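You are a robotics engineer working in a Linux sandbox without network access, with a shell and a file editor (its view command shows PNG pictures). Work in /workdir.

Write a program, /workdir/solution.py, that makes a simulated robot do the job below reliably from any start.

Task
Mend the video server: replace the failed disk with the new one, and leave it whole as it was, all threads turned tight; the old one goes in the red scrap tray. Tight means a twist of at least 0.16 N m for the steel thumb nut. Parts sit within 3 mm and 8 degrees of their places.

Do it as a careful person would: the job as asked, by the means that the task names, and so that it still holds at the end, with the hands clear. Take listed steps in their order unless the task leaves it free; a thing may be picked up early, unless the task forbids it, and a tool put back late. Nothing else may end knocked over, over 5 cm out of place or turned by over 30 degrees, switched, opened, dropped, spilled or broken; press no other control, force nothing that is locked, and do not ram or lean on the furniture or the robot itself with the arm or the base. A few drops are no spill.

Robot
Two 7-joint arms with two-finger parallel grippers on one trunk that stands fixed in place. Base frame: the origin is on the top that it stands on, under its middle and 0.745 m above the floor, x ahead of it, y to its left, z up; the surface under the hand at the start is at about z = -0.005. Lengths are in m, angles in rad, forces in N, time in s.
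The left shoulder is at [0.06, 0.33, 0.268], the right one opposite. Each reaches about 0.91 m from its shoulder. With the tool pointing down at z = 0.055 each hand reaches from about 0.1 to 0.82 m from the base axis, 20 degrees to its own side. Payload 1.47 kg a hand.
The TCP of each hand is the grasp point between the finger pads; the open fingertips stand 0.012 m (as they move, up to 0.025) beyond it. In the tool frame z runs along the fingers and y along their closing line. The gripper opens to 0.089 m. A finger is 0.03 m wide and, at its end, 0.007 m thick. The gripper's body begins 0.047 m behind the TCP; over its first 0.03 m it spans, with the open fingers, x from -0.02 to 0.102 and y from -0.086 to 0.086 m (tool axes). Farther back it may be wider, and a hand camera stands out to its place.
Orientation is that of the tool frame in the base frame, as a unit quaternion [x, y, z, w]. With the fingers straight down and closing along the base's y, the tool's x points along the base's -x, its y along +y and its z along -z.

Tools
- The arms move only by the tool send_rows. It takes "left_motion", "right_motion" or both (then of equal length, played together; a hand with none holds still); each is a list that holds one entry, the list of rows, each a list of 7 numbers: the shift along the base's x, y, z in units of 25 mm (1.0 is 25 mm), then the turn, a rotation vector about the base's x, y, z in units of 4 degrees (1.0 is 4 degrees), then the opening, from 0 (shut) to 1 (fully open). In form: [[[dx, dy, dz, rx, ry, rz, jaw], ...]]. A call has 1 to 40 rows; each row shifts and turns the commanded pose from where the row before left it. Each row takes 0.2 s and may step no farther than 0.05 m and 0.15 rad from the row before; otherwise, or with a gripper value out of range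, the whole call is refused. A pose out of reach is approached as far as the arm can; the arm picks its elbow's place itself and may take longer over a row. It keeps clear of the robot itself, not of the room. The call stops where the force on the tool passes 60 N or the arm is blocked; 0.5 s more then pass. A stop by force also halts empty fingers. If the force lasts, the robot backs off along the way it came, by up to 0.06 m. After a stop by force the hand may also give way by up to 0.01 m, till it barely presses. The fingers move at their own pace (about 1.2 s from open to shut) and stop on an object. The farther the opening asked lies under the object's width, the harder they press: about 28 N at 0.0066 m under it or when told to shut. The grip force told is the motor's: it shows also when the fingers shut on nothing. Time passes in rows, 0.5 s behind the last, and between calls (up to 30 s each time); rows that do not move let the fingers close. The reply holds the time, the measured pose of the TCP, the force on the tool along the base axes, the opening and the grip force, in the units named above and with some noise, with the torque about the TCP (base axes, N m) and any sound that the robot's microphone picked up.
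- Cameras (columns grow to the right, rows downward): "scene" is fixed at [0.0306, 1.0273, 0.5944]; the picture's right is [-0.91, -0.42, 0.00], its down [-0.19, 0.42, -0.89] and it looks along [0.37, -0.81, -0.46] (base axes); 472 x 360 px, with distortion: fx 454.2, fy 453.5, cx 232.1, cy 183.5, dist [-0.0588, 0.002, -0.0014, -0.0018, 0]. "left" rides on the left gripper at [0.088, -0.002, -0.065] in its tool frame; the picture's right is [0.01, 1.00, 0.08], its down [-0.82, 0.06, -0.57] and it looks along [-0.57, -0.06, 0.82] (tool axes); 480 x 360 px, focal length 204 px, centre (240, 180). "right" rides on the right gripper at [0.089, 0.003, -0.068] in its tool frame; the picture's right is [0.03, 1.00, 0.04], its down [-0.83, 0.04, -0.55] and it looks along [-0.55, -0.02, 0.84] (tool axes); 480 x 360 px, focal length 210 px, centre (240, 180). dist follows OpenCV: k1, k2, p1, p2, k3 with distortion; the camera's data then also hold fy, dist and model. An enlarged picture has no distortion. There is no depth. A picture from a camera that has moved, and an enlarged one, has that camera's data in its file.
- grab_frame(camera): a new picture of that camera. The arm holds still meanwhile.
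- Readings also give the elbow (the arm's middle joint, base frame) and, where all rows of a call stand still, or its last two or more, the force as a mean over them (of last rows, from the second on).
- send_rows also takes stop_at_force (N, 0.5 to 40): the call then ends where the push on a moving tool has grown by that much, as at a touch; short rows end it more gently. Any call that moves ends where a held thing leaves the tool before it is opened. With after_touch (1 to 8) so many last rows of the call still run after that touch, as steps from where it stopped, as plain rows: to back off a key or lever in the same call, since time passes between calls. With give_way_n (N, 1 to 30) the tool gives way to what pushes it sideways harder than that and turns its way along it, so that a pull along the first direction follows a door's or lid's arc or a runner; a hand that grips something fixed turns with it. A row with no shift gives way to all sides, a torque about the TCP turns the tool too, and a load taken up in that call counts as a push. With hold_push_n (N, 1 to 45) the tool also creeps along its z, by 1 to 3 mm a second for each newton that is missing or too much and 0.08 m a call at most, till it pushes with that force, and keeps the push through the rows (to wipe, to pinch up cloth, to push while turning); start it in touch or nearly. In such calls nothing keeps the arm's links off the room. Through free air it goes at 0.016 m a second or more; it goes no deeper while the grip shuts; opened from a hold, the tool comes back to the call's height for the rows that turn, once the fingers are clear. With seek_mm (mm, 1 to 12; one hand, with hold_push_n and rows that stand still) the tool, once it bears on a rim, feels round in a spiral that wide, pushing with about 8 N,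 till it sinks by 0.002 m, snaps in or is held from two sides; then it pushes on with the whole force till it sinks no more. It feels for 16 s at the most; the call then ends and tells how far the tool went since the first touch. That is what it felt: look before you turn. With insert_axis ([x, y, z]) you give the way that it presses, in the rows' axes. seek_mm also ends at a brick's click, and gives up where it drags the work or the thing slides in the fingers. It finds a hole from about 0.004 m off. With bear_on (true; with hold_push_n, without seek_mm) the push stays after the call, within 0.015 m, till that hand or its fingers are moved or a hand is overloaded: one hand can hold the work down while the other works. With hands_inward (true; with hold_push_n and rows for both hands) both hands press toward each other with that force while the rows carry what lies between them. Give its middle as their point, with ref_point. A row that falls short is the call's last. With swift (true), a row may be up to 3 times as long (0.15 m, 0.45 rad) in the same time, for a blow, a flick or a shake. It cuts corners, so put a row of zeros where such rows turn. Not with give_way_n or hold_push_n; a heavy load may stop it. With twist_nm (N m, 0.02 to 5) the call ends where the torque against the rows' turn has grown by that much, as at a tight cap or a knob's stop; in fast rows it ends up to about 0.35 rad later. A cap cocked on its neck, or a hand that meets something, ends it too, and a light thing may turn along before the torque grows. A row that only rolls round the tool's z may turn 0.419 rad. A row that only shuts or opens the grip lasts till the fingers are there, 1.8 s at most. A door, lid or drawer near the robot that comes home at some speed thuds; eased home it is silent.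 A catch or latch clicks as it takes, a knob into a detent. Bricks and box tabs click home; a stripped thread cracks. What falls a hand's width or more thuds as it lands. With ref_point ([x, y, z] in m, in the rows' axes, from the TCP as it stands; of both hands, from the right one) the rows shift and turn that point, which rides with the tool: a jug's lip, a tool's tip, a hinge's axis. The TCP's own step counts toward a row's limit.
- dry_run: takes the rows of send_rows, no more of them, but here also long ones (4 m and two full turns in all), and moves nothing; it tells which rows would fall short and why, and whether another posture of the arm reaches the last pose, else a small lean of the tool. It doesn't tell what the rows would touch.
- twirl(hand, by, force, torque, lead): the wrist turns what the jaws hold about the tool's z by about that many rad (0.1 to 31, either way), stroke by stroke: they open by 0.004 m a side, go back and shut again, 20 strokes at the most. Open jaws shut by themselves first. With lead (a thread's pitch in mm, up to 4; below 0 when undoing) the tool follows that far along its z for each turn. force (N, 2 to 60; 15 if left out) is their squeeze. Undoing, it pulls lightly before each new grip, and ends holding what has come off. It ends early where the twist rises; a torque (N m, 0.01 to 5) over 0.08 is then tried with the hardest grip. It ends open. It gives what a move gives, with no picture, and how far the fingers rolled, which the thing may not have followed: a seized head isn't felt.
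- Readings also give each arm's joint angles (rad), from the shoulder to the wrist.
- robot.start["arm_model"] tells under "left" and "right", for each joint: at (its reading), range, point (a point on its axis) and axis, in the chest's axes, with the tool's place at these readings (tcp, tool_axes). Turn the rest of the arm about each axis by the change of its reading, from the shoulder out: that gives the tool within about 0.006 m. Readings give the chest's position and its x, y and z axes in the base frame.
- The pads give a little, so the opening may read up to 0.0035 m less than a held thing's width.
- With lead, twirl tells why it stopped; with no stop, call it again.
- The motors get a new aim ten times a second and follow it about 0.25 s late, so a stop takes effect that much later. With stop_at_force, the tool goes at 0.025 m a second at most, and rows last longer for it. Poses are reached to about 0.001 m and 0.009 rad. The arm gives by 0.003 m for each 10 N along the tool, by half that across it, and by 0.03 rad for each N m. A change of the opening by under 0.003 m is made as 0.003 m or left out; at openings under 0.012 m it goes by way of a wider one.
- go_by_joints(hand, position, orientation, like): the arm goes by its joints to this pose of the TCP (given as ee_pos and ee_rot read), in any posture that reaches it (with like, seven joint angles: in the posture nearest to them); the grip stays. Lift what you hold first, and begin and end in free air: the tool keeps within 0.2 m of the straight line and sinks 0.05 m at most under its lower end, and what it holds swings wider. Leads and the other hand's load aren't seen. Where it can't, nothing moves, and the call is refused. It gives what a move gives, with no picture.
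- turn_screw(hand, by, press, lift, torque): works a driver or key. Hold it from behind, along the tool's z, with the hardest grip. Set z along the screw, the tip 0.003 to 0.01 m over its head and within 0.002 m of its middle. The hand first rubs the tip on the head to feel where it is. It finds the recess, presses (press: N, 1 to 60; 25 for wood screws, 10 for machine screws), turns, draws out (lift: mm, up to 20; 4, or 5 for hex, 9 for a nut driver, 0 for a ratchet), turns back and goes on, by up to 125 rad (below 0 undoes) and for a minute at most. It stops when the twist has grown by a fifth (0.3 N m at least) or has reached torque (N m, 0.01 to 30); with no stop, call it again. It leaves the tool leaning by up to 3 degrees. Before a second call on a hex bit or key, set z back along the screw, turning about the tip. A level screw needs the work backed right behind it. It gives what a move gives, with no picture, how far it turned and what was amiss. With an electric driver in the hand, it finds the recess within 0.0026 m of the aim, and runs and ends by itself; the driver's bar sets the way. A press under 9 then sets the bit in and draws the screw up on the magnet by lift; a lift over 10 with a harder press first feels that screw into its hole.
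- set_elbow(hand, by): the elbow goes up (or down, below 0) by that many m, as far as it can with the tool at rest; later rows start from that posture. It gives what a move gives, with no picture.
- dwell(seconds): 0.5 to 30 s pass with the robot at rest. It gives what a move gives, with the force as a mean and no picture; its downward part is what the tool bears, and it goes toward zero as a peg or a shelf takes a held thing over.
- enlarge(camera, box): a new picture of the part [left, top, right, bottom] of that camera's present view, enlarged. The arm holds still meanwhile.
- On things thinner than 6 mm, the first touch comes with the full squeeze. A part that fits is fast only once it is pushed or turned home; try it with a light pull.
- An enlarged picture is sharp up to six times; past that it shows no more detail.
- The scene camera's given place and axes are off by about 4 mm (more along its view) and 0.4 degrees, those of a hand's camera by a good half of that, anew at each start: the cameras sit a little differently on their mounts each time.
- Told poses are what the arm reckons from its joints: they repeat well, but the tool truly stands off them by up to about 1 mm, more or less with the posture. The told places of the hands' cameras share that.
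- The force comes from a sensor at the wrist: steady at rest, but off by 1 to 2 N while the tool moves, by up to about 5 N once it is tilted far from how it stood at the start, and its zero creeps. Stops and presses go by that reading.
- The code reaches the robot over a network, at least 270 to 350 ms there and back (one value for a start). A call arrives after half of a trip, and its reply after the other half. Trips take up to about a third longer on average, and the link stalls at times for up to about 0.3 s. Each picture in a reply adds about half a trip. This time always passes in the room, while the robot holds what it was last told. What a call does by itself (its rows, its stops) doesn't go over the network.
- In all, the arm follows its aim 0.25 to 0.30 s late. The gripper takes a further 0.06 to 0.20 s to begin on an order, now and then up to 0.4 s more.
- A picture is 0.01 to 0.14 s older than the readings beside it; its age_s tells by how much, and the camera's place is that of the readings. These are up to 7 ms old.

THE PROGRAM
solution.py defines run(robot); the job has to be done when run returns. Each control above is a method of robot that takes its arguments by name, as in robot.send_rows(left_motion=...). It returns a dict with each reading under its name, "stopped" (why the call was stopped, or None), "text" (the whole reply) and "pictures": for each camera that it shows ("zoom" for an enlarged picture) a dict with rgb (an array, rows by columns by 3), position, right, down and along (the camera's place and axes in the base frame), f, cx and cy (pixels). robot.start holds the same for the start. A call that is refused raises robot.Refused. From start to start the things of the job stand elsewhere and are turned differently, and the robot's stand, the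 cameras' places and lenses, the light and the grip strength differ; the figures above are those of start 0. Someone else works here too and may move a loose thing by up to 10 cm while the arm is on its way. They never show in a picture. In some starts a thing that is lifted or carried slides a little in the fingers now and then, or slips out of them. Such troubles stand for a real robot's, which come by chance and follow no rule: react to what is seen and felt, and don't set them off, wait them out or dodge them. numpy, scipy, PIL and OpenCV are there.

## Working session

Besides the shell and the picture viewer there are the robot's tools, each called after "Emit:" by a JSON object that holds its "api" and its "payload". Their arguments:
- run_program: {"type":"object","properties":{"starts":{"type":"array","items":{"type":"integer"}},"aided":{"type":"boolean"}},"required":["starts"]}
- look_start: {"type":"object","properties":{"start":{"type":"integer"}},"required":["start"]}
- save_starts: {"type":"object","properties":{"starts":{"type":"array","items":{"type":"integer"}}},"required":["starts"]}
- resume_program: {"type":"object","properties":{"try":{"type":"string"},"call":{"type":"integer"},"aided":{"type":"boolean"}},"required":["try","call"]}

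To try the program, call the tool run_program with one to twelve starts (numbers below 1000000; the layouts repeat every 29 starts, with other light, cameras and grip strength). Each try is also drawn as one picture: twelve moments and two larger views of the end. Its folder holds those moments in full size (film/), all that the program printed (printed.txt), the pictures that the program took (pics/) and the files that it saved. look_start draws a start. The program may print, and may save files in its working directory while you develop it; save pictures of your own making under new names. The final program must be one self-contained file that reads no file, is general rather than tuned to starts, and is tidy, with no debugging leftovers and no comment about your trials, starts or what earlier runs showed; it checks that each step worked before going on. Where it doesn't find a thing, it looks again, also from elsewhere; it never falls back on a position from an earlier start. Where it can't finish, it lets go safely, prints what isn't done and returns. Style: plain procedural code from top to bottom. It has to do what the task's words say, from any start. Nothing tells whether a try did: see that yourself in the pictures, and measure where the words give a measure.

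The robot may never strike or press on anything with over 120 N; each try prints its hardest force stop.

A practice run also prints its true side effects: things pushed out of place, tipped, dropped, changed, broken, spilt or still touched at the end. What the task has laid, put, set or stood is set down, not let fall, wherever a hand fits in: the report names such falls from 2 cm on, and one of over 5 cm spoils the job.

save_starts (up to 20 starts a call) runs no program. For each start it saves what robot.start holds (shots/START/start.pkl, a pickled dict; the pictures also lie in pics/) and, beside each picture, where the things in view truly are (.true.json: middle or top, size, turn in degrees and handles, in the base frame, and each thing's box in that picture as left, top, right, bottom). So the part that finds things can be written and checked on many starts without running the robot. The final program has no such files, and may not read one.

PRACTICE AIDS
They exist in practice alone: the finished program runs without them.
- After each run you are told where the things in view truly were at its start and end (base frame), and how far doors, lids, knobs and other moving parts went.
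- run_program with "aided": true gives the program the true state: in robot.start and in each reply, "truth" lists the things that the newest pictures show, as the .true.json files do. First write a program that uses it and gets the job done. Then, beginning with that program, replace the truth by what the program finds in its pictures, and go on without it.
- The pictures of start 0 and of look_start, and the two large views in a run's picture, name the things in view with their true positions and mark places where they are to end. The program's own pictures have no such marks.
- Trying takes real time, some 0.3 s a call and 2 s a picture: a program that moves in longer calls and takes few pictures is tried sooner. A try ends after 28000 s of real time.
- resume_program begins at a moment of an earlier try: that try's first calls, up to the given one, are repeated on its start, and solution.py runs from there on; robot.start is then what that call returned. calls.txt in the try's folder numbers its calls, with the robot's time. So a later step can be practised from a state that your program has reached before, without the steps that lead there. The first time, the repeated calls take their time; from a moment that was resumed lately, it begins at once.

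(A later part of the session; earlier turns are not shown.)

View /workdir/runs/029_start1009/film.png

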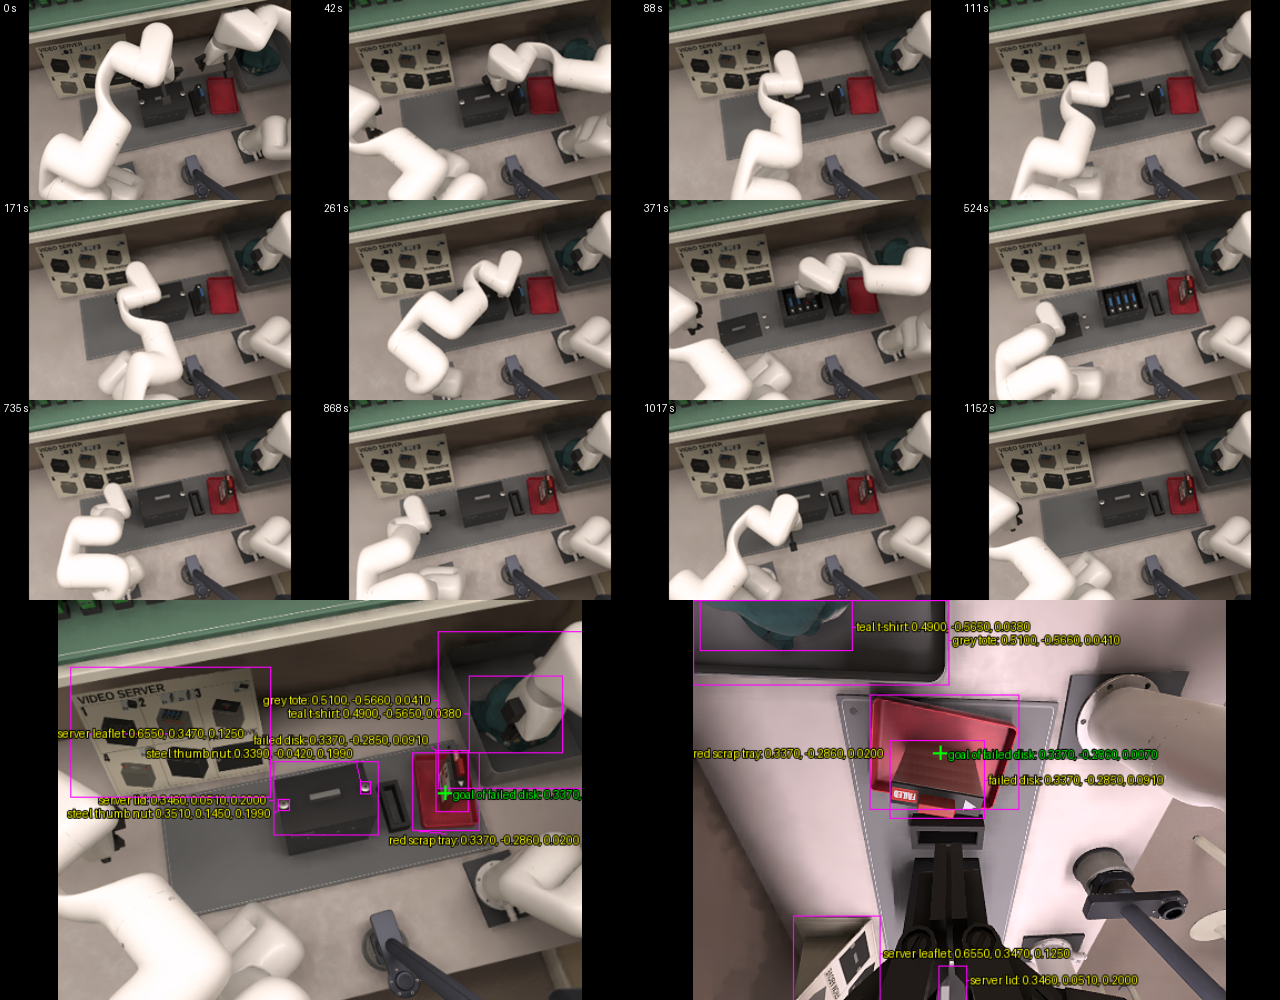

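View /workdir/runs/029_start1002/film.png

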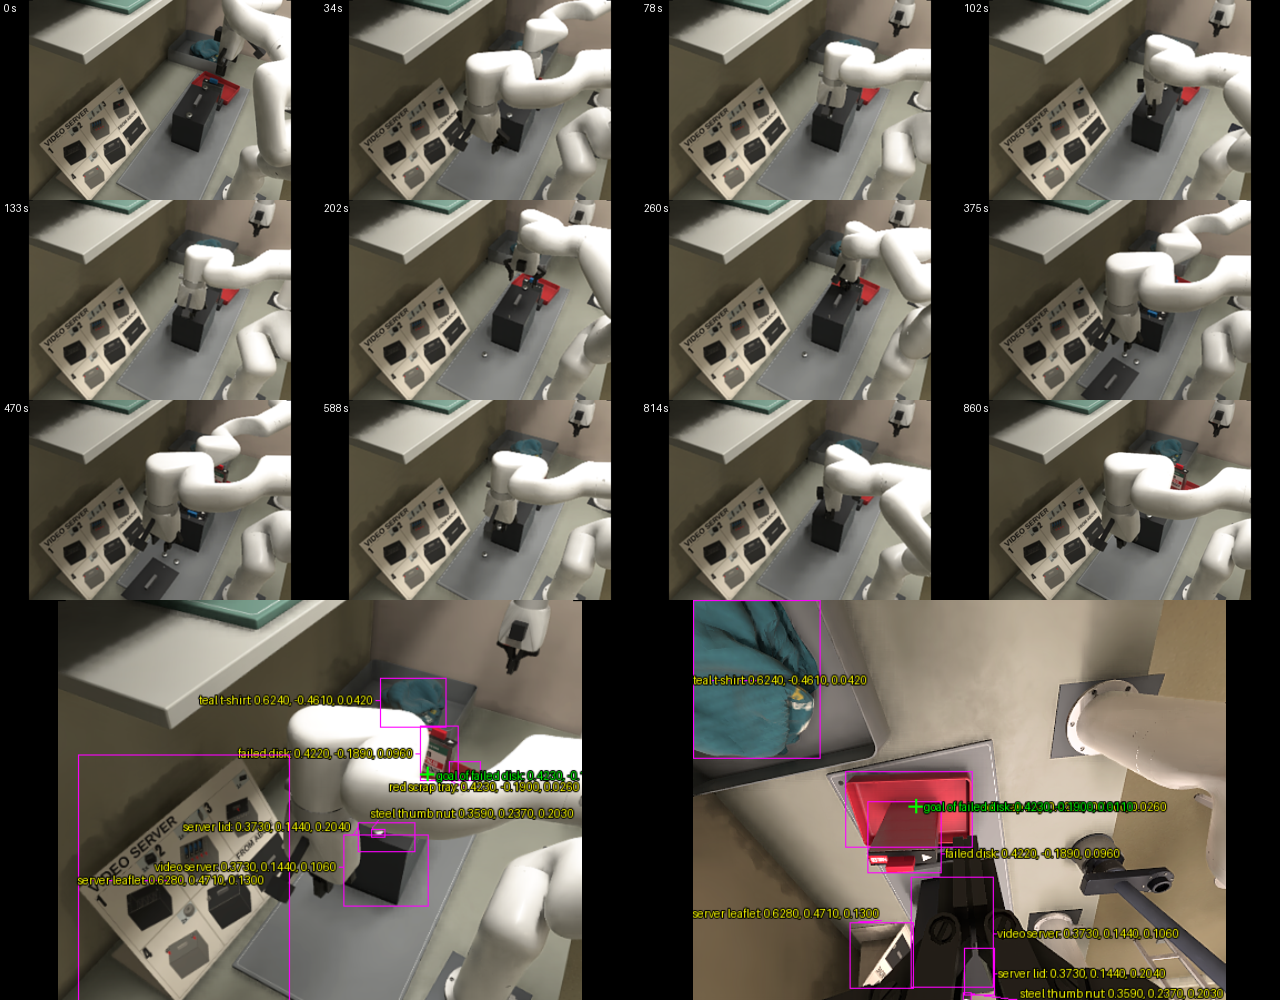

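```bash
cd /workdir && ls runs/029_start1002/pics | grep png | tail -24; ls runs/029_start1009/pics | grep png | tail -100 | tr '\n' ' '; tail -75 runs/029_start1002/calls.txt | tr '\n' ';'
```

```text
230_zoom.png
232_zoom.png
234_zoom.png
242_left.png
249_zoom.png
252_zoom.png
254_left.png
255_zoom.png
258_zoom.png
265_zoom.png
269_zoom.png
270_zoom.png
280_zoom.png
282_zoom.png
307_zoom.png
309_zoom.png
311_left.png
312_zoom.png
315_zoom.png
323_zoom.png
326_zoom.png
327_zoom.png
334_zoom.png
336_zoom.png
009_zoom.png 011_zoom.png 014_zoom.png 016_zoom.png 036_left.png 038_zoom.png 041_zoom.png 043_zoom.png 046_zoom.png 064_zoom.png 066_zoom.png 068_zoom.png 100_zoom.png 102_zoom.png 104_zoom.png 132_zoom.png 150_zoom.png 151_zoom.png 153_right.png 155_zoom.png 156_zoom.png 183_right.png 185_zoom.png 186_zoom.png 188_right.png 197_zoom.png 203_zoom.png 204_right.png 225_zoom.png 227_zoom.png 229_zoom.png 231_zoom.png 239_left.png 246_zoom.png 249_zoom.png 251_left.png 252_zoom.png 255_zoom.png 263_zoom.png 266_zoom.png 267_zoom.png 274_zoom.png 276_zoom.png 301_zoom.png 303_zoom.png 305_left.png 306_zoom.png 310_zoom.png 317_zoom.png 320_zoom.png 322_zoom.png 324_left.png 325_zoom.png 329_zoom.png 347_left.png 348_zoom.png 349_zoom.png 351_left.png 352_zoom.png 353_zoom.png 354_zoom.png 355_zoom.png 356_zoom.png 357_zoom.png 358_zoom.png 359_zoom.png 360_zoom.png 361_zoom.png 362_zoom.png 363_zoom.png 365_left.png 366_zoom.png 367_zoom.png 368_zoom.png 369_zoom.png 370_zoom.png 374_zoom.png 390_left.png 392_zoom.png 395_zoom.png 402_zoom.png 407_zoom.png 409_zoom.png 411_left.png 412_zoom.png 413_zoom.png 414_zoom.png 415_zoom.png 416_zoom.png 417_zoom.png 420_left.png 421_zoom.png 426_left.png 427_zoom.png 430_zoom.png 437_zoom.png 441_zoom.png 442_zoom.png 449_zoom.png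 451_zoom.png 238 605.2 s enlarge;239 606.6 s send_rows;240 607.0 s enlarge;241 608.6 s send_rows;242 611.1 s send_rows;243 612.8 s send_rows;244 615.8 s send_rows;245 623.1 s send_rows;246 630.2 s send_rows;247 637.5 s send_rows;248 644.7 s send_rows;249 652.0 s send_rows;250 659.2 s send_rows;251 666.5 s send_rows;252 691.2 s twirl;253 692.3 s send_rows;254 693.6 s send_rows;255 695.2 s send_rows;256 696.9 s send_rows;257 700.5 s send_rows;258 701.6 s send_rows;259 702.7 s send_rows;260 703.8 s send_rows;261 710.2 s send_rows;262 710.5 s enlarge;263 712.1 s send_rows;264 712.5 s enlarge;265 714.6 s send_rows;266 714.9 s grab_frame;267 715.5 s enlarge;268 717.7 s send_rows;269 726.7 s send_rows;270 727.0 s enlarge;271 729.0 s send_rows;272 732.5 s send_rows;273 733.5 s send_rows;274 734.7 s send_rows;275 736.3 s send_rows;276 738.4 s send_rows;277 738.7 s enlarge;278 741.8 s send_rows;279 743.6 s send_rows;280 744.0 s enlarge;281 744.5 s enlarge;282 746.1 s send_rows;283 748.1 s send_rows;284 749.2 s send_rows;285 750.6 s send_rows;286 751.9 s send_rows;287 753.2 s send_rows;288 753.5 s enlarge;289 755.0 s send_rows;290 755.4 s enlarge;291 757.0 s send_rows;292 759.5 s send_rows;293 761.2 s send_rows;294 764.2 s send_rows;295 772.0 s send_rows;296 778.8 s send_rows;297 785.9 s send_rows;298 792.9 s send_rows;299 800.0 s send_rows;300 807.1 s send_rows;301 813.9 s send_rows;302 839.8 s twirl;303 840.9 s send_rows;304 842.2 s send_rows;305 844.0 s send_rows;306 845.6 s send_rows;307 849.4 s send_rows;308 850.4 s send_rows;309 851.5 s send_rows;310 852.5 s send_rows;311 858.3 s send_rows;312 859.4 s send_rows;
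```

```bash
cd /workdir && sed -n 1,330p solution.py
```

```text
"""Replace the failed disk of the video server.

The left hand works the two thumb nuts and the lid, the right hand swaps the disks.
Parts are found by fitting their edges to the hand cameras' pictures, levels by touch.
Every step begins by looking at how things are, so one that went wrong can be done again.
Lengths are in m, angles in degrees, forces in N. A pose is (position, rotation matrix).
"""
from functools import partial
from types import SimpleNamespace

import cv2
import numpy as np
from scipy.spatial.transform import Rotation

LEFT, RIGHT = "left", "right"
UP, UPRIGHT = np.array([0.0, 0.0, 1.0]), np.eye(3)
TRIES = 8

# Robot
SHOULDER = {LEFT: np.array([0.06, 0.33, 0.268]), RIGHT: np.array([0.06, -0.33, 0.268])}
TOOL_DOWN = np.diag([-1.0, 1.0, -1.0])
JAW_OPEN = 0.089
TIP = 0.0245            # fingertips beyond the TCP, jaws less than half open
SWING = 125.0           # of the wrist, either way from the middle of its range
SWING_LIMIT = 155.0
MOST_BACK, MOST_AHEAD = -25.0, 70.0     # pitch of a hand near the bench: toward its camera, and away from it
TABLE = -0.005          # in the base frame, until the true level is felt
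NEAREST = 0.335         # x from which a hand works freely in front of its shoulder
HAND_OUTLINE = [(x, y, 0.095) for x in (-0.11, -0.03, 0.05) for y in (-0.07, 0.0, 0.07)]
FINGER_OUTLINE = [(x, y, -0.005) for x in np.linspace(-0.015, 0.015, 5) for y in (-0.028, -0.018, 0.018, 0.028)]

# Server: x runs from its front to its back, y along its studs
LID_SIZE = (0.135, 0.212, 0.003)
HANDLE_SIZE = (0.014, 0.069, 0.021)
LID_LEVEL = 0.188       # top of the closed lid over the board
BOARD_THICK = 0.010
FREE_BEHIND = 0.21      # the bench is free this far behind the server's middle
STUD_Y = 0.094
STUD_HIGH = 0.011       # over the closed lid
BAY_Y = (0.054, 0.018, -0.018, -0.054)
DISK_SUNK = 0.0285      # top face of a seated disk under the top of the closed lid
TRAY_FLOOR, TRAY_RIM = 0.004, 0.034

# Disk: its arrow points along -x
DISK_SIZE = (0.104, 0.026, 0.147)
TAB_SIZE = (0.039, 0.012, 0.022)
ARROW = [(-0.0458, 0.0, 0.0), (-0.0312, -0.0073, 0.0), (-0.0312, 0.0073, 0.0)]
RED, BLUE = 1, -1       # the tabs of a failed and of a sound disk

# Thumb nut: a knurled wheel on a narrower collar
NUT_RADIUS, NUT_HIGH, WHEEL_HIGH = 0.0118, 0.016, 0.011
BORE_RADIUS, COLLAR_RADIUS = 0.0033, 0.007
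PITCH = 0.001
THREAD = 0.006          # travel from the start of the thread to the seat
NUT_SEATED = LID_LEVEL + NUT_HIGH
TIGHT = 0.16            # N m
NUT_TILTS = (0, 45, 90, 180)    # at which it can come to rest

# Heights of the TCP; levels count from the top of the board under the server
NUT_GRIP = 0.0095       # over a nut's top, to carry it
NUT_TWIST = 0.014       # and to turn it
LID_GRIP = 0.027        # over the lid's top
DISK_GRIP = 0.027       # over a disk's top face
CLEAR = 0.255           # passes over the closed server
OVERLOOK = 0.365        # gives the hand's camera a wide view
HIGH = 0.39             # passes over the open server with a disk

# Freedoms of a fit, as rows of (shift, spin)
SLIDE, SHIFT, FREE = np.eye(6)[:2], np.eye(6)[:3], np.eye(6)
SLIDE_SPIN, SHIFT_SPIN = np.eye(6)[[0, 1, 5]], np.eye(6)[[0, 1, 2, 5]]


# ---------------------------------------------------------------- geometry

def unit(vectors):
    return vectors / (np.linalg.norm(vectors, axis=-1, keepdims=True) + 1e-12)


def wrap(angle, period=360.0):
    return (angle + period / 2) % period - period / 2


def turned(yaw, pitch=0.0, roll=0.0):
    return Rotation.from_euler("ZYX", [yaw, pitch, roll], degrees=True).as_matrix()


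def angles_of(turn):
    return Rotation.from_matrix(turn).as_euler("ZYX", degrees=True)


def tilt_of(turn):
    return np.degrees(np.arccos(np.clip(turn[2, 2], -1, 1)))


def heading(vector):
    return np.degrees(np.arctan2(vector[1], vector[0]))


def at_level(point, z):
    return np.array([point[0], point[1], z])


def apart(a, b):
    """Distance seen from above."""
    return np.hypot(a[0] - b[0], a[1] - b[1])


def point_of(pose, x=0.0, y=0.0, z=0.0):
    return pose[0] + pose[1] @ (x, y, z)


def clearance(points, size):
    """How far points keep from a block that reaches down from the origin; below 0 if they enter it."""
    return np.c_[np.abs(points[:, :2]) - np.array(size[:2]) / 2, points[:, 2]].max(axis=1).min()


def unless_moved(known, seen):
    """Keep a pose that was measured from close by, unless a rougher look clearly differs."""
    angle = np.degrees(Rotation.from_matrix(seen[1] @ known[1].T).magnitude())
    return seen if np.linalg.norm(seen[0] - known[0]) > 0.003 or angle > 1.5 else known


# ---------------------------------------------------------------- edge models
# A model gives, for an eye in the part's own frame, rows of (point, direction) on its visible edges.

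def line_edges(start, end, count):
    start, end = np.array(start, float), np.array(end, float)
    points = start + np.linspace(0.08, 0.92, count)[:, None] * (end - start)
    return np.hstack([points, np.tile(unit(end - start), (count, 1))])


def ring_edges(centre, radius, count, middle=0.0, span=2 * np.pi):
    angle = middle + ((np.arange(count) + 0.5) / count - 0.5) * span
    cos, sin, nil = np.cos(angle), np.sin(angle), np.zeros(count)
    return np.hstack([centre + radius * np.c_[cos, sin, nil], np.c_[-sin, cos, nil]])


def box_edges(size, top, eye, gap):
    half = np.array(size) / 2
    centre = np.array([0.0, 0.0, top - half[2]])
    parts = []
    for i, j, k in ((0, 1, 2), (1, 2, 0), (2, 0, 1)):
        for side_j in (-1, 1):
            for side_k in (-1, 1):
                seen = side_j * (eye - centre)[j] > half[j] or side_k * (eye - centre)[k] > half[k]
                if seen and size[i] > gap:
                    middle, reach = centre.copy(), np.zeros(3)
                    middle[[j, k]] += side_j * half[j], side_k * half[k]
                    reach[i] = half[i]
                    parts.append(line_edges(middle - reach, middle + reach, int(size[i] / gap) + 1))
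    return np.vstack(parts)


def flank_edges(radius, low, high, eye, count):
    side = radius * unit(np.cross(UP, eye))
    return np.vstack([line_edges(s + low * UP, s + high * UP, count) for s in (side, -side)])


def bore_edges(eye):
    return ring_edges(0.0, BORE_RADIUS, 20)


def nut_top_edges(eye):
    return np.vstack([ring_edges(0.0, NUT_RADIUS, 28), bore_edges(eye)])


def whole_nut_edges(eye):
    """About the middle of the wheel, without the edges that are seen end-on or that the nut itself hides."""
    top, foot, ray = WHEEL_HIGH / 2, WHEEL_HIGH / 2 - NUT_HIGH, unit(eye)
    parts = [ring_edges(top * UP, NUT_RADIUS, 24), ring_edges(-top * UP, NUT_RADIUS, 24),
             ring_edges(foot * UP, COLLAR_RADIUS, 16),
             flank_edges(NUT_RADIUS, 0.001 - top, top - 0.001, eye, 5),
             flank_edges(COLLAR_RADIUS, foot + 0.001, -top - 0.001, eye, 2)]
    if abs(ray[2]) > 0.3:
        parts += [ring_edges(z * UP, BORE_RADIUS, 16) for z in (top, foot)]
    edges = np.vstack(parts)
    x, y, z = (edges[:, None, :3] + np.arange(0.001, 0.025, 0.001)[:, None] * ray).transpose(2, 0, 1)
    inside = (np.hypot(x, y) < 0.98 * np.where(z > -top, NUT_RADIUS, COLLAR_RADIUS)) & (foot < z) & (z < top)
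    return edges[~inside.any(axis=1) & (np.abs(edges[:, 3:] @ ray) < 0.88)]


def far_nut_edges(eye):
    """From afar a nut is a round spot, however it lies."""
    facing = turned(heading(eye), np.degrees(np.arccos(unit(eye)[2])))
    return (ring_edges(0.0, NUT_RADIUS, 20).reshape(-1, 3) @ facing.T).reshape(-1, 6)


def stud_edges(eye):
    toward = np.arctan2(eye[1], eye[0])
    return np.vstack([ring_edges(0.0, 0.0019, 10),
                      flank_edges(0.003, -0.010, -0.002, eye, 8),
                      ring_edges(-0.0015 * UP, 0.003, 8, toward + np.pi, np.pi)])


def lid_edges(eye):
    parts = [box_edges(LID_SIZE[:2] + (0.0,), 0.0, eye, 0.012), box_edges(HANDLE_SIZE, HANDLE_SIZE[2], eye, 0.008)]
    return np.vstack(parts + [ring_edges(np.array([0.0, y, 0.0]), 0.0041, 12) for y in (STUD_Y, -STUD_Y)])


def closed_server_edges(eye):
    parts = [box_edges(LID_SIZE[:2] + (0.0,), 0.0, eye, 0.012), box_edges(HANDLE_SIZE, HANDLE_SIZE[2], eye, 0.012)]
    return np.vstack(parts + [ring_edges(np.array([0.0, y, NUT_HIGH]), NUT_RADIUS, 10) for y in (STUD_Y, -STUD_Y)])


def arrow_edges(eye):
    return np.vstack([line_edges(ARROW[i - 1], ARROW[i], 8) for i in range(3)])


def disk_top_edges(eye):
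    return np.vstack([box_edges(DISK_SIZE[:2] + (0.0,), 0.0, eye, 0.008),
                      box_edges(TAB_SIZE, TAB_SIZE[2], eye, 0.008), arrow_edges(eye)])


def held_disk_edges(eye):
    edges = np.vstack([box_edges(DISK_SIZE, 0.0, eye, 0.002), box_edges(TAB_SIZE, TAB_SIZE[2], eye, 0.004)])
    upright = np.abs(edges[:, 5]) > 0.5
    return edges[(np.sign(eye[0]) * edges[:, 0] > 0.019) & (~upright | (np.arange(len(edges)) % 4 == 0))]


def open_server_edges(eye, bays):
    disks = [disk_top_edges(eye - (0, y, -DISK_SUNK)) + (0, y, -DISK_SUNK, 0, 0, 0) for y in bays]
    return np.vstack([box_edges(LID_SIZE[:2] + (0.0,), -LID_SIZE[2], eye, 0.008)] + [disk[::2] for disk in disks])


def make_part(name, model, radius, period, least, freedoms):
    """A part is sought at all turns within its period, and counts as seen from the least support on."""
    return SimpleNamespace(name=name, model=model, radius=radius, period=period, least=least, freedoms=freedoms)


def open_server_part(bays):
    return make_part("server", partial(open_server_edges, bays=bays), 0.125, 180, 0.53, SLIDE_SPIN)


CLOSED_SERVER = make_part("server", closed_server_edges, 0.125, 180, 0.48, SLIDE_SPIN)
OPEN_SERVER = open_server_part(BAY_Y)
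SEATED_LID = make_part("server", lid_edges, 0.125, 180, 0.45, SLIDE_SPIN)
LOOSE_LID = make_part("lid", lid_edges, 0.125, 180, 0.5, FREE)
HELD_LID = make_part("lid", lid_edges, 0.125, 180, 0.35, FREE)
DISK = make_part("disk", disk_top_edges, 0.055, 360, 0.42, SLIDE_SPIN)
HELD_DISK = make_part("disk", held_disk_edges, 0.09, 180, 0.55, FREE)
NUT = make_part("nut", nut_top_edges, NUT_RADIUS, 0, 0.5, SHIFT)
HELD_NUT = make_part("nut", bore_edges, 0.006, 0, 0.5, SLIDE)
STUD = make_part("stud", stud_edges, 0.008, 0, 0.45, SLIDE)


# ---------------------------------------------------------------- pictures

def camera_axes(cam):
    return np.array([cam["right"], cam["down"], cam["along"]])


def project(cam, points):
    local = (points - cam["position"]) @ camera_axes(cam).T
    return local[..., :2] / np.maximum(local[..., 2:], 1e-3) * cam["f"] + (cam["cx"], cam["cy"])


def edge_field(cam, blur):
    """Per pixel: the doubled direction of the colour gradient as (cos, sin), and its strength."""
    fields = cam.setdefault("fields", {})
    if blur not in fields:
        smooth = cv2.GaussianBlur(16 * np.sqrt(cam["rgb"].astype(np.float32) + 8), (0, 0), blur)
        gx = cv2.Sobel(smooth, cv2.CV_32F, 1, 0, scale=blur / 8)
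        gy = cv2.Sobel(smooth, cv2.CV_32F, 0, 1, scale=blur / 8)
        xx, yy, xy = (gx * gx).mean(2), (gy * gy).mean(2), (gx * gy).mean(2)
        power = xx + yy + 1e-6
        fields[blur] = np.dstack([(xx - yy) / power, 2 * xy / power, np.sqrt(power)])
    return fields[blur]


def edge_response(field, u, v, du, dv):
    """How well the picture's edges at (u, v) run along (du, dv), from -1 to 1, and how strong they are."""
    got = cv2.remap(field, (u - 0.5).astype(np.float32), (v - 0.5).astype(np.float32), cv2.INTER_LINEAR)
    agree = ((dv * dv - du * du) * got[..., 0] - 2 * du * dv * got[..., 1]) / (du * du + dv * dv + 1e-9)
    return agree, got[..., 2]


def edge_scores(cam, model, spots, turn, blur):
    """The support, from -1 to 1, for the model standing at each of the spots."""
    edges = model((cam["position"] - spots.mean(0)) @ turn)
    axes = camera_axes(cam)
    points = (axes @ turn @ edges[:, :3].T).astype(np.float32)
    along = (axes @ turn @ edges[:, 3:].T).astype(np.float32)
    origins = ((spots - cam["position"]) @ axes.T).astype(np.float32)
    scores = []
    for part in np.array_split(origins, len(origins) // 1000 + 1):
        depth = np.maximum(part[:, 2:] + points[2], 1e-3)
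        x, y = (part[:, :1] + points[0]) / depth, (part[:, 1:2] + points[1]) / depth
        agree, strength = edge_response(edge_field(cam, blur), x * cam["f"] + cam["cx"], y * cam["f"] + cam["cy"],
                                        along[0] - x * along[2], along[1] - y * along[2])
        scores.append((agree * strength / (strength + 2.0)).mean(1))
    return np.concatenate(scores)


def drawn(cam, model, pose):
    """A model's edge points as arms from its origin, with their places and directions in the picture."""
    position, turn = pose
    edges = model((cam["position"] - position) @ turn)
    arms = edges[:, :3] @ turn.T
    at = project(cam, position + arms)
    return arms, at, unit(project(cam, position + arms + 1e-4 * edges[:, 3:] @ turn.T) - at)


def weakest_support(cam, model, pose):
    """The support along the direction that has least of it; a straight edge alone gives none."""
    _, at, along = drawn(cam, model, pose)
    agree, strength = edge_response(edge_field(cam, 1.0), at[:, :1], at[:, 1:], along[:, :1], along[:, 1:])
    angles = np.radians(np.arange(0, 180, 15))
    shares = (along @ [np.cos(angles), np.sin(angles)]) ** 2
    return ((shares * agree * strength / (strength + 1.0)).sum(0) / shares.sum(0)).min()


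def refine(cam, model, pose, freedoms, span):
    """Pull the model onto the edges within about span pixels. Gives the pose and its support."""
    position, turn = pose
    taps = np.linspace(-2.5, 2.5, 31)
    window = np.exp(-taps ** 2 / 2)
    for width in np.geomspace(max(span, 1.2), 1.2, 10):
        arms, at, along = drawn(cam, model, (position, turn))
        normal = np.c_[-along[:, 1], along[:, 0]]
        agree, strength = edge_response(edge_field(cam, 1.0), at[:, :1] + normal[:, :1] * taps * width,
                                        at[:, 1:] + normal[:, 1:] * taps * width, along[:, :1], along[:, 1:])
        mass = window * (strength * np.clip(agree, 0, 1) ** 2) ** 2
        contrast = np.sqrt(mass.sum(1) / window.sum())
        weight = contrast / (contrast + 2.0)
        slopes = [((project(cam, position + arms + 1e-5 * (f[:3] + np.cross(f[3:], arms))) - at) * normal).sum(1)
                  for f in freedoms]
        rows = 1e5 * np.array(slopes) * weight
        gaps = weight * width * (mass @ taps) / (mass.sum(1) + 1e-6)
        change = np.linalg.solve(rows @ rows.T + 0.25 * np.eye(len(freedoms)), rows @ gaps) @ freedoms
        position, turn = position + change[:3], Rotation.from_rotvec(change[3:]).as_matrix() @ turn
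```

```bash
cd /workdir && python3 - <<'E'
from PIL import Image, ImageDraw
def mont(items,out,cols=4,w=320,h=240):
    rows=(len(items)+cols-1)//cols
    M=Image.new('RGB',(cols*w,rows*h))
    for i,p in enumerate(items):
        im=Image.open(p).convert('RGB'); im.thumbnail((w,h))
        ImageDraw.Draw(im).text((3,3),p.split('_start')[1],fill=(255,255,0))
        M.paste(im,((i%cols)*w,(i//cols)*h))
    M.save(out)
a='runs/029_start1002/'; b='runs/029_start1009/'
mont([a+'pics/307_zoom.png',a+'pics/309_zoom.png',a+'pics/311_left.png',a+'film/10_814s.png']+[b+'pics/'+n+'.png' for n in '305_left 310_zoom 317_zoom 320_zoom 324_left 325_zoom 329_zoom 347_left 351_left 365_left 370_zoom 374_zoom 390_left 392_zoom 395_zoom 402_zoom'.split()],'dev/s.png')
E
sed -n 330,760p solution.py
```

```text
        position, turn = position + change[:3], Rotation.from_rotvec(change[3:]).as_matrix() @ turn
    return (position, turn), edge_scores(cam, model, position[None], turn, 1.0)[0]


def match(cam, model, centre, reach, spacing, turns, freedoms, keep=4):
    """Search a level square about centre. Gives the refined best places as (pose, support), best first."""
    grid = np.arange(-round(reach / spacing), round(reach / spacing) + 1) * spacing
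    spots = centre + np.array([(x, y, 0.0) for x in grid for y in grid])
    pixels = cam["f"] * spacing / np.linalg.norm(centre - cam["position"])
    blur = float(np.clip(round(0.6 * pixels), 1, 5))
    scores = np.array([edge_scores(cam, model, spots, turn, blur) for turn in turns])
    found = []
    for _ in range(keep):
        which, where = np.unravel_index(np.argmax(scores), scores.shape)
        found.append(refine(cam, model, (spots[where], turns[which]), freedoms, 1.5 * blur))
        scores[max(which - 3, 0):which + 4, np.linalg.norm(spots - spots[where], axis=1) < 3.5 * spacing] = -1
    return sorted(found, key=lambda item: -item[1])


# ---------------------------------------------------------------- arms
# An arm's turn is that of its hand: x away from the camera, y the closing line, z toward the wrist.
# Its aim (commanded) and its place (measured) are (x, y, z, yaw, pitch, roll).
# A thing that it holds keeps, as its spot, where the TCP had it last.

class Trouble(Exception):
    """A step did not work."""


def make_arm(robot, name):
    arm = SimpleNamespace(robot=robot, name=name, side=1 if name == LEFT else -1, jaw=JAW_OPEN, holds=None,
                          board=TABLE + BOARD_THICK, camera_fix=np.zeros(3))
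    read(arm, robot.start)
    arm.aim = arm.place.copy()
    cam = robot.start["pictures"][name]
    arm.mount = dict(cam, position=(cam["position"] - arm.board * UP - arm.position) @ arm.turn,
                     **{axis: cam[axis] @ arm.turn for axis in ("right", "down", "along")})
    return arm


def read(arm, reply):
    arm.position = reply[arm.name + "_ee_pos"] - arm.board * UP
    arm.turn = Rotation.from_quat(reply[arm.name + "_ee_rot"]).as_matrix() @ TOOL_DOWN
    arm.place = np.r_[arm.position, angles_of(arm.turn)]
    yaw = yaw_for(arm, arm.position, arm.side * np.degrees(reply[arm.name + "_joint angles"][6]))
    arm.place[3] = yaw + wrap(arm.place[3] - yaw)
    arm.force = np.array(reply[arm.name + "_wrist_force"])
    arm.width = reply[arm.name + "_grip_width"]
    arm.stopped, arm.text = reply["stopped"], reply["text"]


def yaw_for(arm, spot, wrist):
    """The hand's yaw at a spot with the wrist so far from the middle of its range."""
    return heading(spot - SHOULDER[arm.name]) + 180 + wrist


def wrist_angle(arm, spot, yaw):
    return wrap(yaw - yaw_for(arm, spot, 0))


def easy_yaw(arm, spot, yaw):
    return yaw_for(arm, spot, np.clip(wrist_angle(arm, spot, yaw), -SWING, SWING))


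def step(jaw, shift=(0, 0, 0), yaw=0):
    return [*shift, yaw, 0, 0, jaw]


def play(arm, steps, **options):
    """Run steps of 0.2 s, each a change of the aim and an opening of the jaws."""
    steps = np.array(steps, float)
    aims = np.cumsum(np.vstack([arm.aim, steps[:, :6]]), axis=0)
    turns = Rotation.from_euler("ZYX", aims[:, 3:], degrees=True)
    spins = (turns[1:] * turns[:-1].inv()).as_rotvec(degrees=True)
    rows = np.c_[np.diff(aims[:, :3].round(4), axis=0) / 0.025, spins / 4, steps[:, 6] / JAW_OPEN]
    for part in np.array_split(rows, np.ceil(len(rows) / 40)):
        read(arm, arm.robot.send_rows(**{arm.name + "_motion": [part.tolist()]}, **options))
        if arm.stopped:
            break
    cut_short = steps[:, :6].any(axis=0) & bool(arm.stopped)
    arm.aim, arm.jaw = np.where(cut_short, arm.place, aims[-1]), steps[-1, 6]
    if arm.holds:
        arm.holds.spot = arm.position
        if arm.width < 0.005 or "left the tool" in arm.text:
            lost, arm.holds = arm.holds, None
            raise Trouble(f"the {lost.name} slipped out of the fingers")


def move(arm, position, angles=None, jaw=None, speed=0.2):
    """Go straight to a pose through free air, turning the way that the wrist's range allows."""
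    goal = np.r_[position, arm.aim[3:] if angles is None else angles]
    if angles is not None:
        goal[3] = yaw_for(arm, position, wrist_angle(arm, position, goal[3]))
    stride, before = 0.2 * (min(speed, 0.12) if arm.holds else speed), arm.force
    for _ in range(3):
        change = goal - arm.aim
        count = int(max(np.linalg.norm(change[:3]) / stride, np.abs(change[3:]).sum() / 8)) + 1
        play(arm, [[*change / count, arm.jaw if jaw is None else jaw]] * count)
        error = arm.place - arm.aim
        astray = np.abs(error) > (0.0015, 0.0015, 0.0015, 1.5, 1.5, 1.5)
        arm.aim += np.where(astray, error, 0.2 * error * (1, 1, 1, 1, 0, 0))
        if not (astray.any() or arm.stopped):
            return
        if arm.stopped or np.linalg.norm(arm.force - before) > 10:
            break
    raise Trouble(f"the {arm.name} hand did not get where it was sent")


def set_jaw(arm, jaw):
    play(arm, [step(jaw)])


def rise(arm, level):
    if level > arm.aim[2] + 0.002:
        move(arm, at_level(arm.aim, level), speed=0.15)


def lower(arm, level, beyond=0.0, force=5.0):
    """Go down to a level, and slowly at most so far beyond it. Tells whether the hand met something."""
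    way = max(arm.aim[2] - level + beyond, 0.001)
    slow = min(way, beyond + 0.004)
    steps = []
    for length, most in ((way - slow, 0.02), (slow, 0.0015)):
        count = int(np.ceil(length / most))
        steps += [step(arm.jaw, -length / count * UP) for _ in range(count)]
    play(arm, steps, stop_at_force=force)
    return bool(arm.stopped)


def travel(arm, position, yaw, jaw=None, lean=(0, 0)):
    """Go to a spot, over the top of the server if it is not close by, and feel the way down to it."""
    if apart(position, arm.position) > 0.03 or abs(wrap(yaw - arm.aim[3])) > 20:
        rise(arm, CLEAR)
    level = min(arm.aim[2], CLEAR)
    sinks = position[2] < level - 0.003
    move(arm, at_level(position, level) if sinks else position, (yaw, *lean), jaw)
    if jaw is not None and abs(arm.width - jaw) > 0.002:
        set_jaw(arm, jaw)
    if sinks and lower(arm, position[2]) and arm.position[2] > position[2] + 0.003:
        raise Trouble(f"the {arm.name} hand met something on its way down")


def land(arm, level, doubt, force=4.0):
    """Go down until the hand or its load bears lightly. Tells whether the TCP is then within doubt of the level."""
    if not lower(arm, level + doubt, 2 * doubt + 0.0005 * force + 0.003, force):
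        return False
    play(arm, [step(arm.jaw, -0.0015 * UP)])
    return abs(arm.position[2] - level) < doubt


def feel_level(arm, spot, yaw, doubt):
    """Touch a surface with the shut fingers. Gives its true level."""
    above = spot + (TIP + doubt + 0.008) * UP
    travel(arm, above, yaw, 0)
    if not land(arm, spot[2] + TIP, doubt, force=3.0):
        raise Trouble("the fingers did not feel a surface where it should be")
    felt = arm.position[2] - TIP
    rise(arm, felt + 0.045)
    return felt


def grasp(arm, thing, spot, yaw, lean=(0, 0), slack=0.002):
    travel(arm, spot, yaw, thing.opening, lean)
    arm.tare, arm.taken_at = arm.force, arm.aim.copy()
    set_jaw(arm, 0)
    if abs(arm.width - thing.width) > slack:
        set_jaw(arm, thing.opening)
        raise Trouble(f"the fingers did not close on the {thing.name}")
    arm.holds = thing


def let_go(arm):
    thing, arm.holds = arm.holds, None
    set_jaw(arm, thing.opening)


def set_down(arm, spot, yaw, lean=(0, 0)):
    travel(arm, at_level(spot, max(arm.aim[2], CLEAR)), yaw, lean=lean)
    if not land(arm, spot[2], 0.02):
        raise Trouble(f"the {arm.holds.name} did not come to stand where it should")
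    let_go(arm)


def lifts_free(arm, height, force):
    count = round(height / 0.0015)
    play(arm, [step(0, height / count * UP)] * count, stop_at_force=force)
    return not arm.stopped


def sideways_ease(arm):
    """The shift that takes most of the sideways push off the hand."""
    return 0.0002 * at_level(arm.force - arm.tare, 0)


def load_on(arm):
    return abs(arm.force[2] - arm.tare[2])


def strain(arm, way, limit, sound):
    """Pull (way 1) or push (way -1) straight, harder and harder. Tells whether the thing gave before the limit."""
    start = arm.position[2]
    for _ in range(16):
        play(arm, [step(0, sideways_ease(arm) + way * 0.003 * UP)])
        moved = abs(arm.position[2] - start) > 0.008
        gave = sound in arm.text or (moved and load_on(arm) < 17)
        if gave or moved or load_on(arm) > limit:
            break
    if way < 0 or not gave:
        play(arm, [step(0, (arm.position - arm.aim[:3]) / 3)] * 3)
    return gave


def as_gripped(arm, seen, way):
    """The pads centre and square a flat handle, so a look is trusted only for its slide and tilt between them."""
    x, _, z = (seen[0] - arm.position) @ arm.turn
    pitch = angles_of(arm.turn.T @ seen[1] @ turned(way))[1]
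    return arm.position + arm.turn @ (x, 0, z), arm.turn @ turned(0, pitch) @ turned(-way)


def bring(arm, held, goal):
    """Move the hand so that the thing now at the pose held comes to the pose goal."""
    swing = goal[1] @ held[1].T
    move(arm, goal[0] + swing @ (arm.position - held[0]), angles_of(swing @ arm.turn), speed=0.05)


def back_off(arm):
    """Put what the hand holds back where it was taken, and lift the hand clear."""
    if arm.holds and apart(arm.position, arm.taken_at) > 0.01:
        rise(arm, arm.holds.carried_at)
        move(arm, at_level(arm.taken_at, arm.aim[2]), arm.taken_at[3:])
    if arm.holds:
        lower(arm, arm.taken_at[2], force=8.0)
        let_go(arm)
    rise(arm, CLEAR)


def picture(arm, centre=None, radius=np.inf):
    """A picture from the hand's camera, enlarged to the ball about centre if that is given."""
    size = np.array(arm.mount["rgb"].shape[1::-1])
    local = np.zeros(3) if centre is None else (centre - arm.position) @ arm.turn - arm.camera_fix
    depth = max((local - arm.mount["position"]) @ arm.mount["along"], 1e-3)
    share = max(2 * arm.mount["f"] * radius / depth / size[1], 1 / 6)
    if share < 0.9:
        half = share * size / 2
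        middle = np.clip(project(arm.mount, local), half, size - half)
        box = [int(round(value)) for value in (*(middle - half), *(middle + half))]
        cam = arm.robot.enlarge(camera=arm.name, box=box)["pictures"]["zoom"]
    else:
        cam = arm.robot.grab_frame(camera=arm.name)["pictures"][arm.name]
    # The hand settles a little after a move; the camera's place tells where it is now.
    arm.turn = camera_axes(cam).T @ camera_axes(arm.mount)
    arm.position = cam["position"] - arm.board * UP - arm.turn @ arm.mount["position"]
    return dict(cam, position=cam["position"] + arm.turn @ arm.camera_fix - arm.board * UP)


# ---------------------------------------------------------------- finding things

def candidates(cam, part, guess, reach, swing, freedoms):
    """Where a picture shows the part within reach and swing of the guess, as (pose, support), best first."""
    spacing = min(3.5 * np.linalg.norm(guess[0] - cam["position"]) / cam["f"], part.radius / 7)
    turn_step = 1.3 * np.degrees(spacing / part.radius)
    count = round(min(swing, part.period / 2) / turn_step)
    turns = [turned(turn_step * i) @ guess[1] for i in range(-count, count + 1)]
    return [(pose, support) for pose, support in match(cam, part.model, guess[0], reach, spacing, turns, freedoms)
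            if support > part.least and abs(pose[0][2] - guess[0][2]) < 0.03 and tilt_of(pose[1]) < 25]


def sight(arm, part, guess, reach=0.012, swing=6):
    """The part's pose near the guess as seen from where the hand is, or None."""
    found = candidates(picture(arm, guess[0], part.radius + reach), part, guess, reach, swing, part.freedoms)
    return found[0][0] if found else None


def must_sight(arm, part, guess, **options):
    pose = sight(arm, part, guess, **options)
    if pose is None:
        raise Trouble(f"the {part.name} is not to be seen where it should be")
    return pose


def views(arm, around):
    """Pictures of the place about a spot, from one vantage after another, each with the spot it is aimed at."""
    for shift, yaw in (((0, 0, 0), 0), ((0, 0, 0), 180), ((0, 0.12, 0), 0), ((0, -0.12, 0), 0), ((0.1, 0, 0), 180)):
        spot = np.array([np.clip(around[0], NEAREST, NEAREST + 0.1), around[1], OVERLOOK]) + shift
        travel(arm, spot, easy_yaw(arm, spot, yaw), JAW_OPEN)
        yield picture(arm), spot


def survey(arm, part, around, levels, reach=0.18, suits=lambda cam, pose: True):
    """Look round a spot for a part that rests at one of the levels. Gives its rough pose."""
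    freedoms = FREE if part.freedoms is FREE else SHIFT_SPIN
    for cam, centre in views(arm, around):
        found = [(support, level, pose) for level in levels
                 for pose, support in candidates(cam, part, (at_level(centre, level), UPRIGHT), reach, 180, freedoms)
                 if suits(cam, pose)]
        if found:
            _, level, pose = max(found, key=lambda item: item[0])
            return pose if freedoms is FREE else (at_level(pose[0], level), pose[1])
    raise Trouble(f"the {part.name} was not found")


def find(arm, part, guess, view, around=None, levels=(LID_LEVEL,)):
    """Measure a large part from close above, the hand turned by view against it. Look round if it has gone."""
    for side in (0, 0, 180, 90):
        yaw = easy_yaw(arm, guess[0], angles_of(guess[1])[0] + view + side)
        spot = at_level(point_of((guess[0], turned(yaw)), -0.03), max(guess[0][2] + 0.1, CLEAR))
        travel(arm, spot, yaw, JAW_OPEN)
        pose = sight(arm, part, guess, reach=0.02)
        if pose is not None:
            return pose
        guess = survey(arm, part, guess[0] if around is None else around, levels)
    raise Trouble(f"the {part.name} was not found")


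def colour_at(cam, points):
    pixels = (project(cam, points) - 0.5).astype(np.float32)
    return cv2.remap(cam["rgb"], pixels[..., 0], pixels[..., 1], cv2.INTER_LINEAR).astype(float)


def tab_colour(cam, disk):
    """Between BLUE and RED."""
    points = [[point_of(disk, x, y, TAB_SIZE[2]) for x in np.linspace(-0.014, 0.014, 9)] for y in (-0.002, 0, 0.002)]
    red, _, blue = np.median(colour_at(cam, np.array(points)), axis=(0, 1))
    return (red - blue) / (max(red, blue) + 10)


def tray_in(cam, centre, reach):
    """The pose of the red tray within reach of centre, its x along the long side, or None."""
    spacing = 0.003
    grid = np.arange(-reach, reach, spacing)
    offsets = np.dstack([*np.meshgrid(grid, grid), np.zeros((len(grid), len(grid)))])
    red, green, blue = colour_at(cam, at_level(centre, TRAY_RIM) + offsets).transpose(2, 0, 1)
    redness = (red - 10) / (np.maximum(green, blue) + 1) * (np.linalg.norm(offsets, axis=2) < reach)
    mask = redness > max(1.3, (1 + np.percentile(redness, 96)) / 2)
    mask = cv2.morphologyEx(mask.astype(np.uint8), cv2.MORPH_OPEN, np.ones((5, 5)))
    _, labels = cv2.connectedComponents(cv2.dilate(mask, np.ones((9, 9))))
    sizes = np.bincount(labels[mask > 0], minlength=1)
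    if sizes.max() * spacing ** 2 < 0.008:
        return None
    corners = cv2.boxPoints(cv2.minAreaRect(offsets[(labels == sizes.argmax()) & (mask > 0)][:, :2].astype(np.float32)))
    short, long = sorted((corners[1] - corners[0], corners[2] - corners[1]), key=np.linalg.norm)
    if not (0.09 < np.linalg.norm(short) < 0.21 and 0.15 < np.linalg.norm(long) < 0.31):
        return None
    return at_level(centre[:2] + corners.mean(0), TRAY_FLOOR), turned(wrap(heading(long), 180))


def find_tray(arm, around):
    for _ in range(3):
        tray = next(filter(None, (tray_in(cam, centre, 0.32) for cam, centre in views(arm, around))), None)
        if tray is None:
            break
        if apart(tray[0], around) < 0.04:
            return tray
        around = tray[0]
    raise Trouble("the red tray was not found")


def find_standing_disk(arm, scene, disk):
    """The rough pose of a disk that stands outside the server."""
    def suits(cam, pose):
        return apart(pose[0], scene.server[0]) > 0.09 and disk.colour * tab_colour(cam, pose) > 0.15

    return survey(arm, DISK, disk.spot, [DISK_SIZE[2]], 0.11, suits)


def sight_loose_nut(arm, spot, freedoms):
    """The likeliest pose of the wheel of a nut near a spot, however it lies, and its support."""
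    cam = picture(arm, spot, 0.04)
    found = []
    for tilt in NUT_TILTS:
        turns = [turned(yaw, tilt) for yaw in range(0, 360, 15 if tilt % 180 else 360)]
        found += match(cam, whole_nut_edges, spot, 0.018, 0.0012, turns, freedoms)
    return max(((pose, weakest_support(cam, whole_nut_edges, pose)) for pose, _ in found), key=lambda item: item[1])


def spot_loose_nut(arm, scene, nut, cam):
    """Enlarge the round spots that a wide view shows on the bench and on the lid. Gives the nut's pose or None."""
    taken = [other.spot for other in scene.nuts if other is not nut]
    taken += [point_of(scene.server, y=y) for y in (STUD_Y, -STUD_Y)]

    def possible(spot):
        offset = spot - scene.server[0]
        over_lid = all(np.abs(offset @ scene.server[1])[:2] < np.array(LID_SIZE[:2]) / 2)
        return (over_lid == (spot[2] > LID_LEVEL) and offset[0] < FREE_BEHIND
                and all(apart(spot, other) > 0.012 for other in taken))

    spots = (match(cam, far_nut_edges, at_level(nut.spot, 0.008), 0.35, 0.005, [UPRIGHT], SLIDE, keep=20)
             + match(cam, far_nut_edges, scene.server[0] + 0.01 * UP, 0.11, 0.003, [UPRIGHT], SLIDE))
    best, most = None, 0.42
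    for (spot, _), roundness in sorted(spots, key=lambda item: 3 * apart(item[0][0], nut.spot) - item[1]):
        if most < 0.55 and roundness > 0.25 and possible(spot):
            pose, support = sight_loose_nut(arm, spot, SLIDE_SPIN)
            if support > most and possible(pose[0]):
                best, most = pose, support
    return best


def hover(arm, spot, wrist, ahead):
    yaw = yaw_for(arm, spot, wrist)
    travel(arm, at_level(point_of((spot, turned(yaw)), ahead), CLEAR), yaw, 0.05)


def line_of_sight(arm, seen):
    """Gives (across, value) such that across @ point = value on the line from the hand's camera to a pose."""
    ray = unit(seen[0] - arm.position - arm.turn @ (arm.mount["position"] + arm.camera_fix))
    across = np.eye(3) - np.outer(ray, ray)
    return across, across @ seen[0]


def solve(equations, tolerance):
    rows, values = np.vstack([row for row, _ in equations]), np.hstack([value for _, value in equations])
    solved = np.linalg.lstsq(rows, values, rcond=None)[0]
    if np.abs(rows @ solved - values).max() > tolerance:
        raise Trouble("the views of the nut do not agree")
    return solved


def calibrate(arm, scene):
    """Learn how the hand's camera truly sits from several views of one nut, and the true levels by touch."""
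    scene.server = survey(arm, CLOSED_SERVER, scene.server[0], [LID_LEVEL])
    top = point_of(scene.server, 0, arm.side * STUD_Y, NUT_HIGH)
    lines, equations = [], []
    for wrist, ahead in ((SWING, 0), (0, 0), (-SWING, 0.06), (-SWING, 0)):
        hover(arm, top, -arm.side * wrist, ahead)
        across, value = line_of_sight(arm, must_sight(arm, NUT, (top, UPRIGHT), reach=0.024))
        lines.append((across, value))
        equations.append((np.hstack([across, -across @ arm.turn]), value))
    felt = feel_level(arm, solve(lines, 0.012), arm.aim[3], 0.012)
    top, camera_fix = np.split(solve(equations + [(np.eye(6)[2], felt)], 0.001), 2)
    beside = point_of((top, scene.server[1]), 0.03, -arm.side * 0.035, -NUT_HIGH)
    error = feel_level(arm, beside, arm.aim[3], THREAD) - LID_LEVEL
    arm.camera_fix += camera_fix
```

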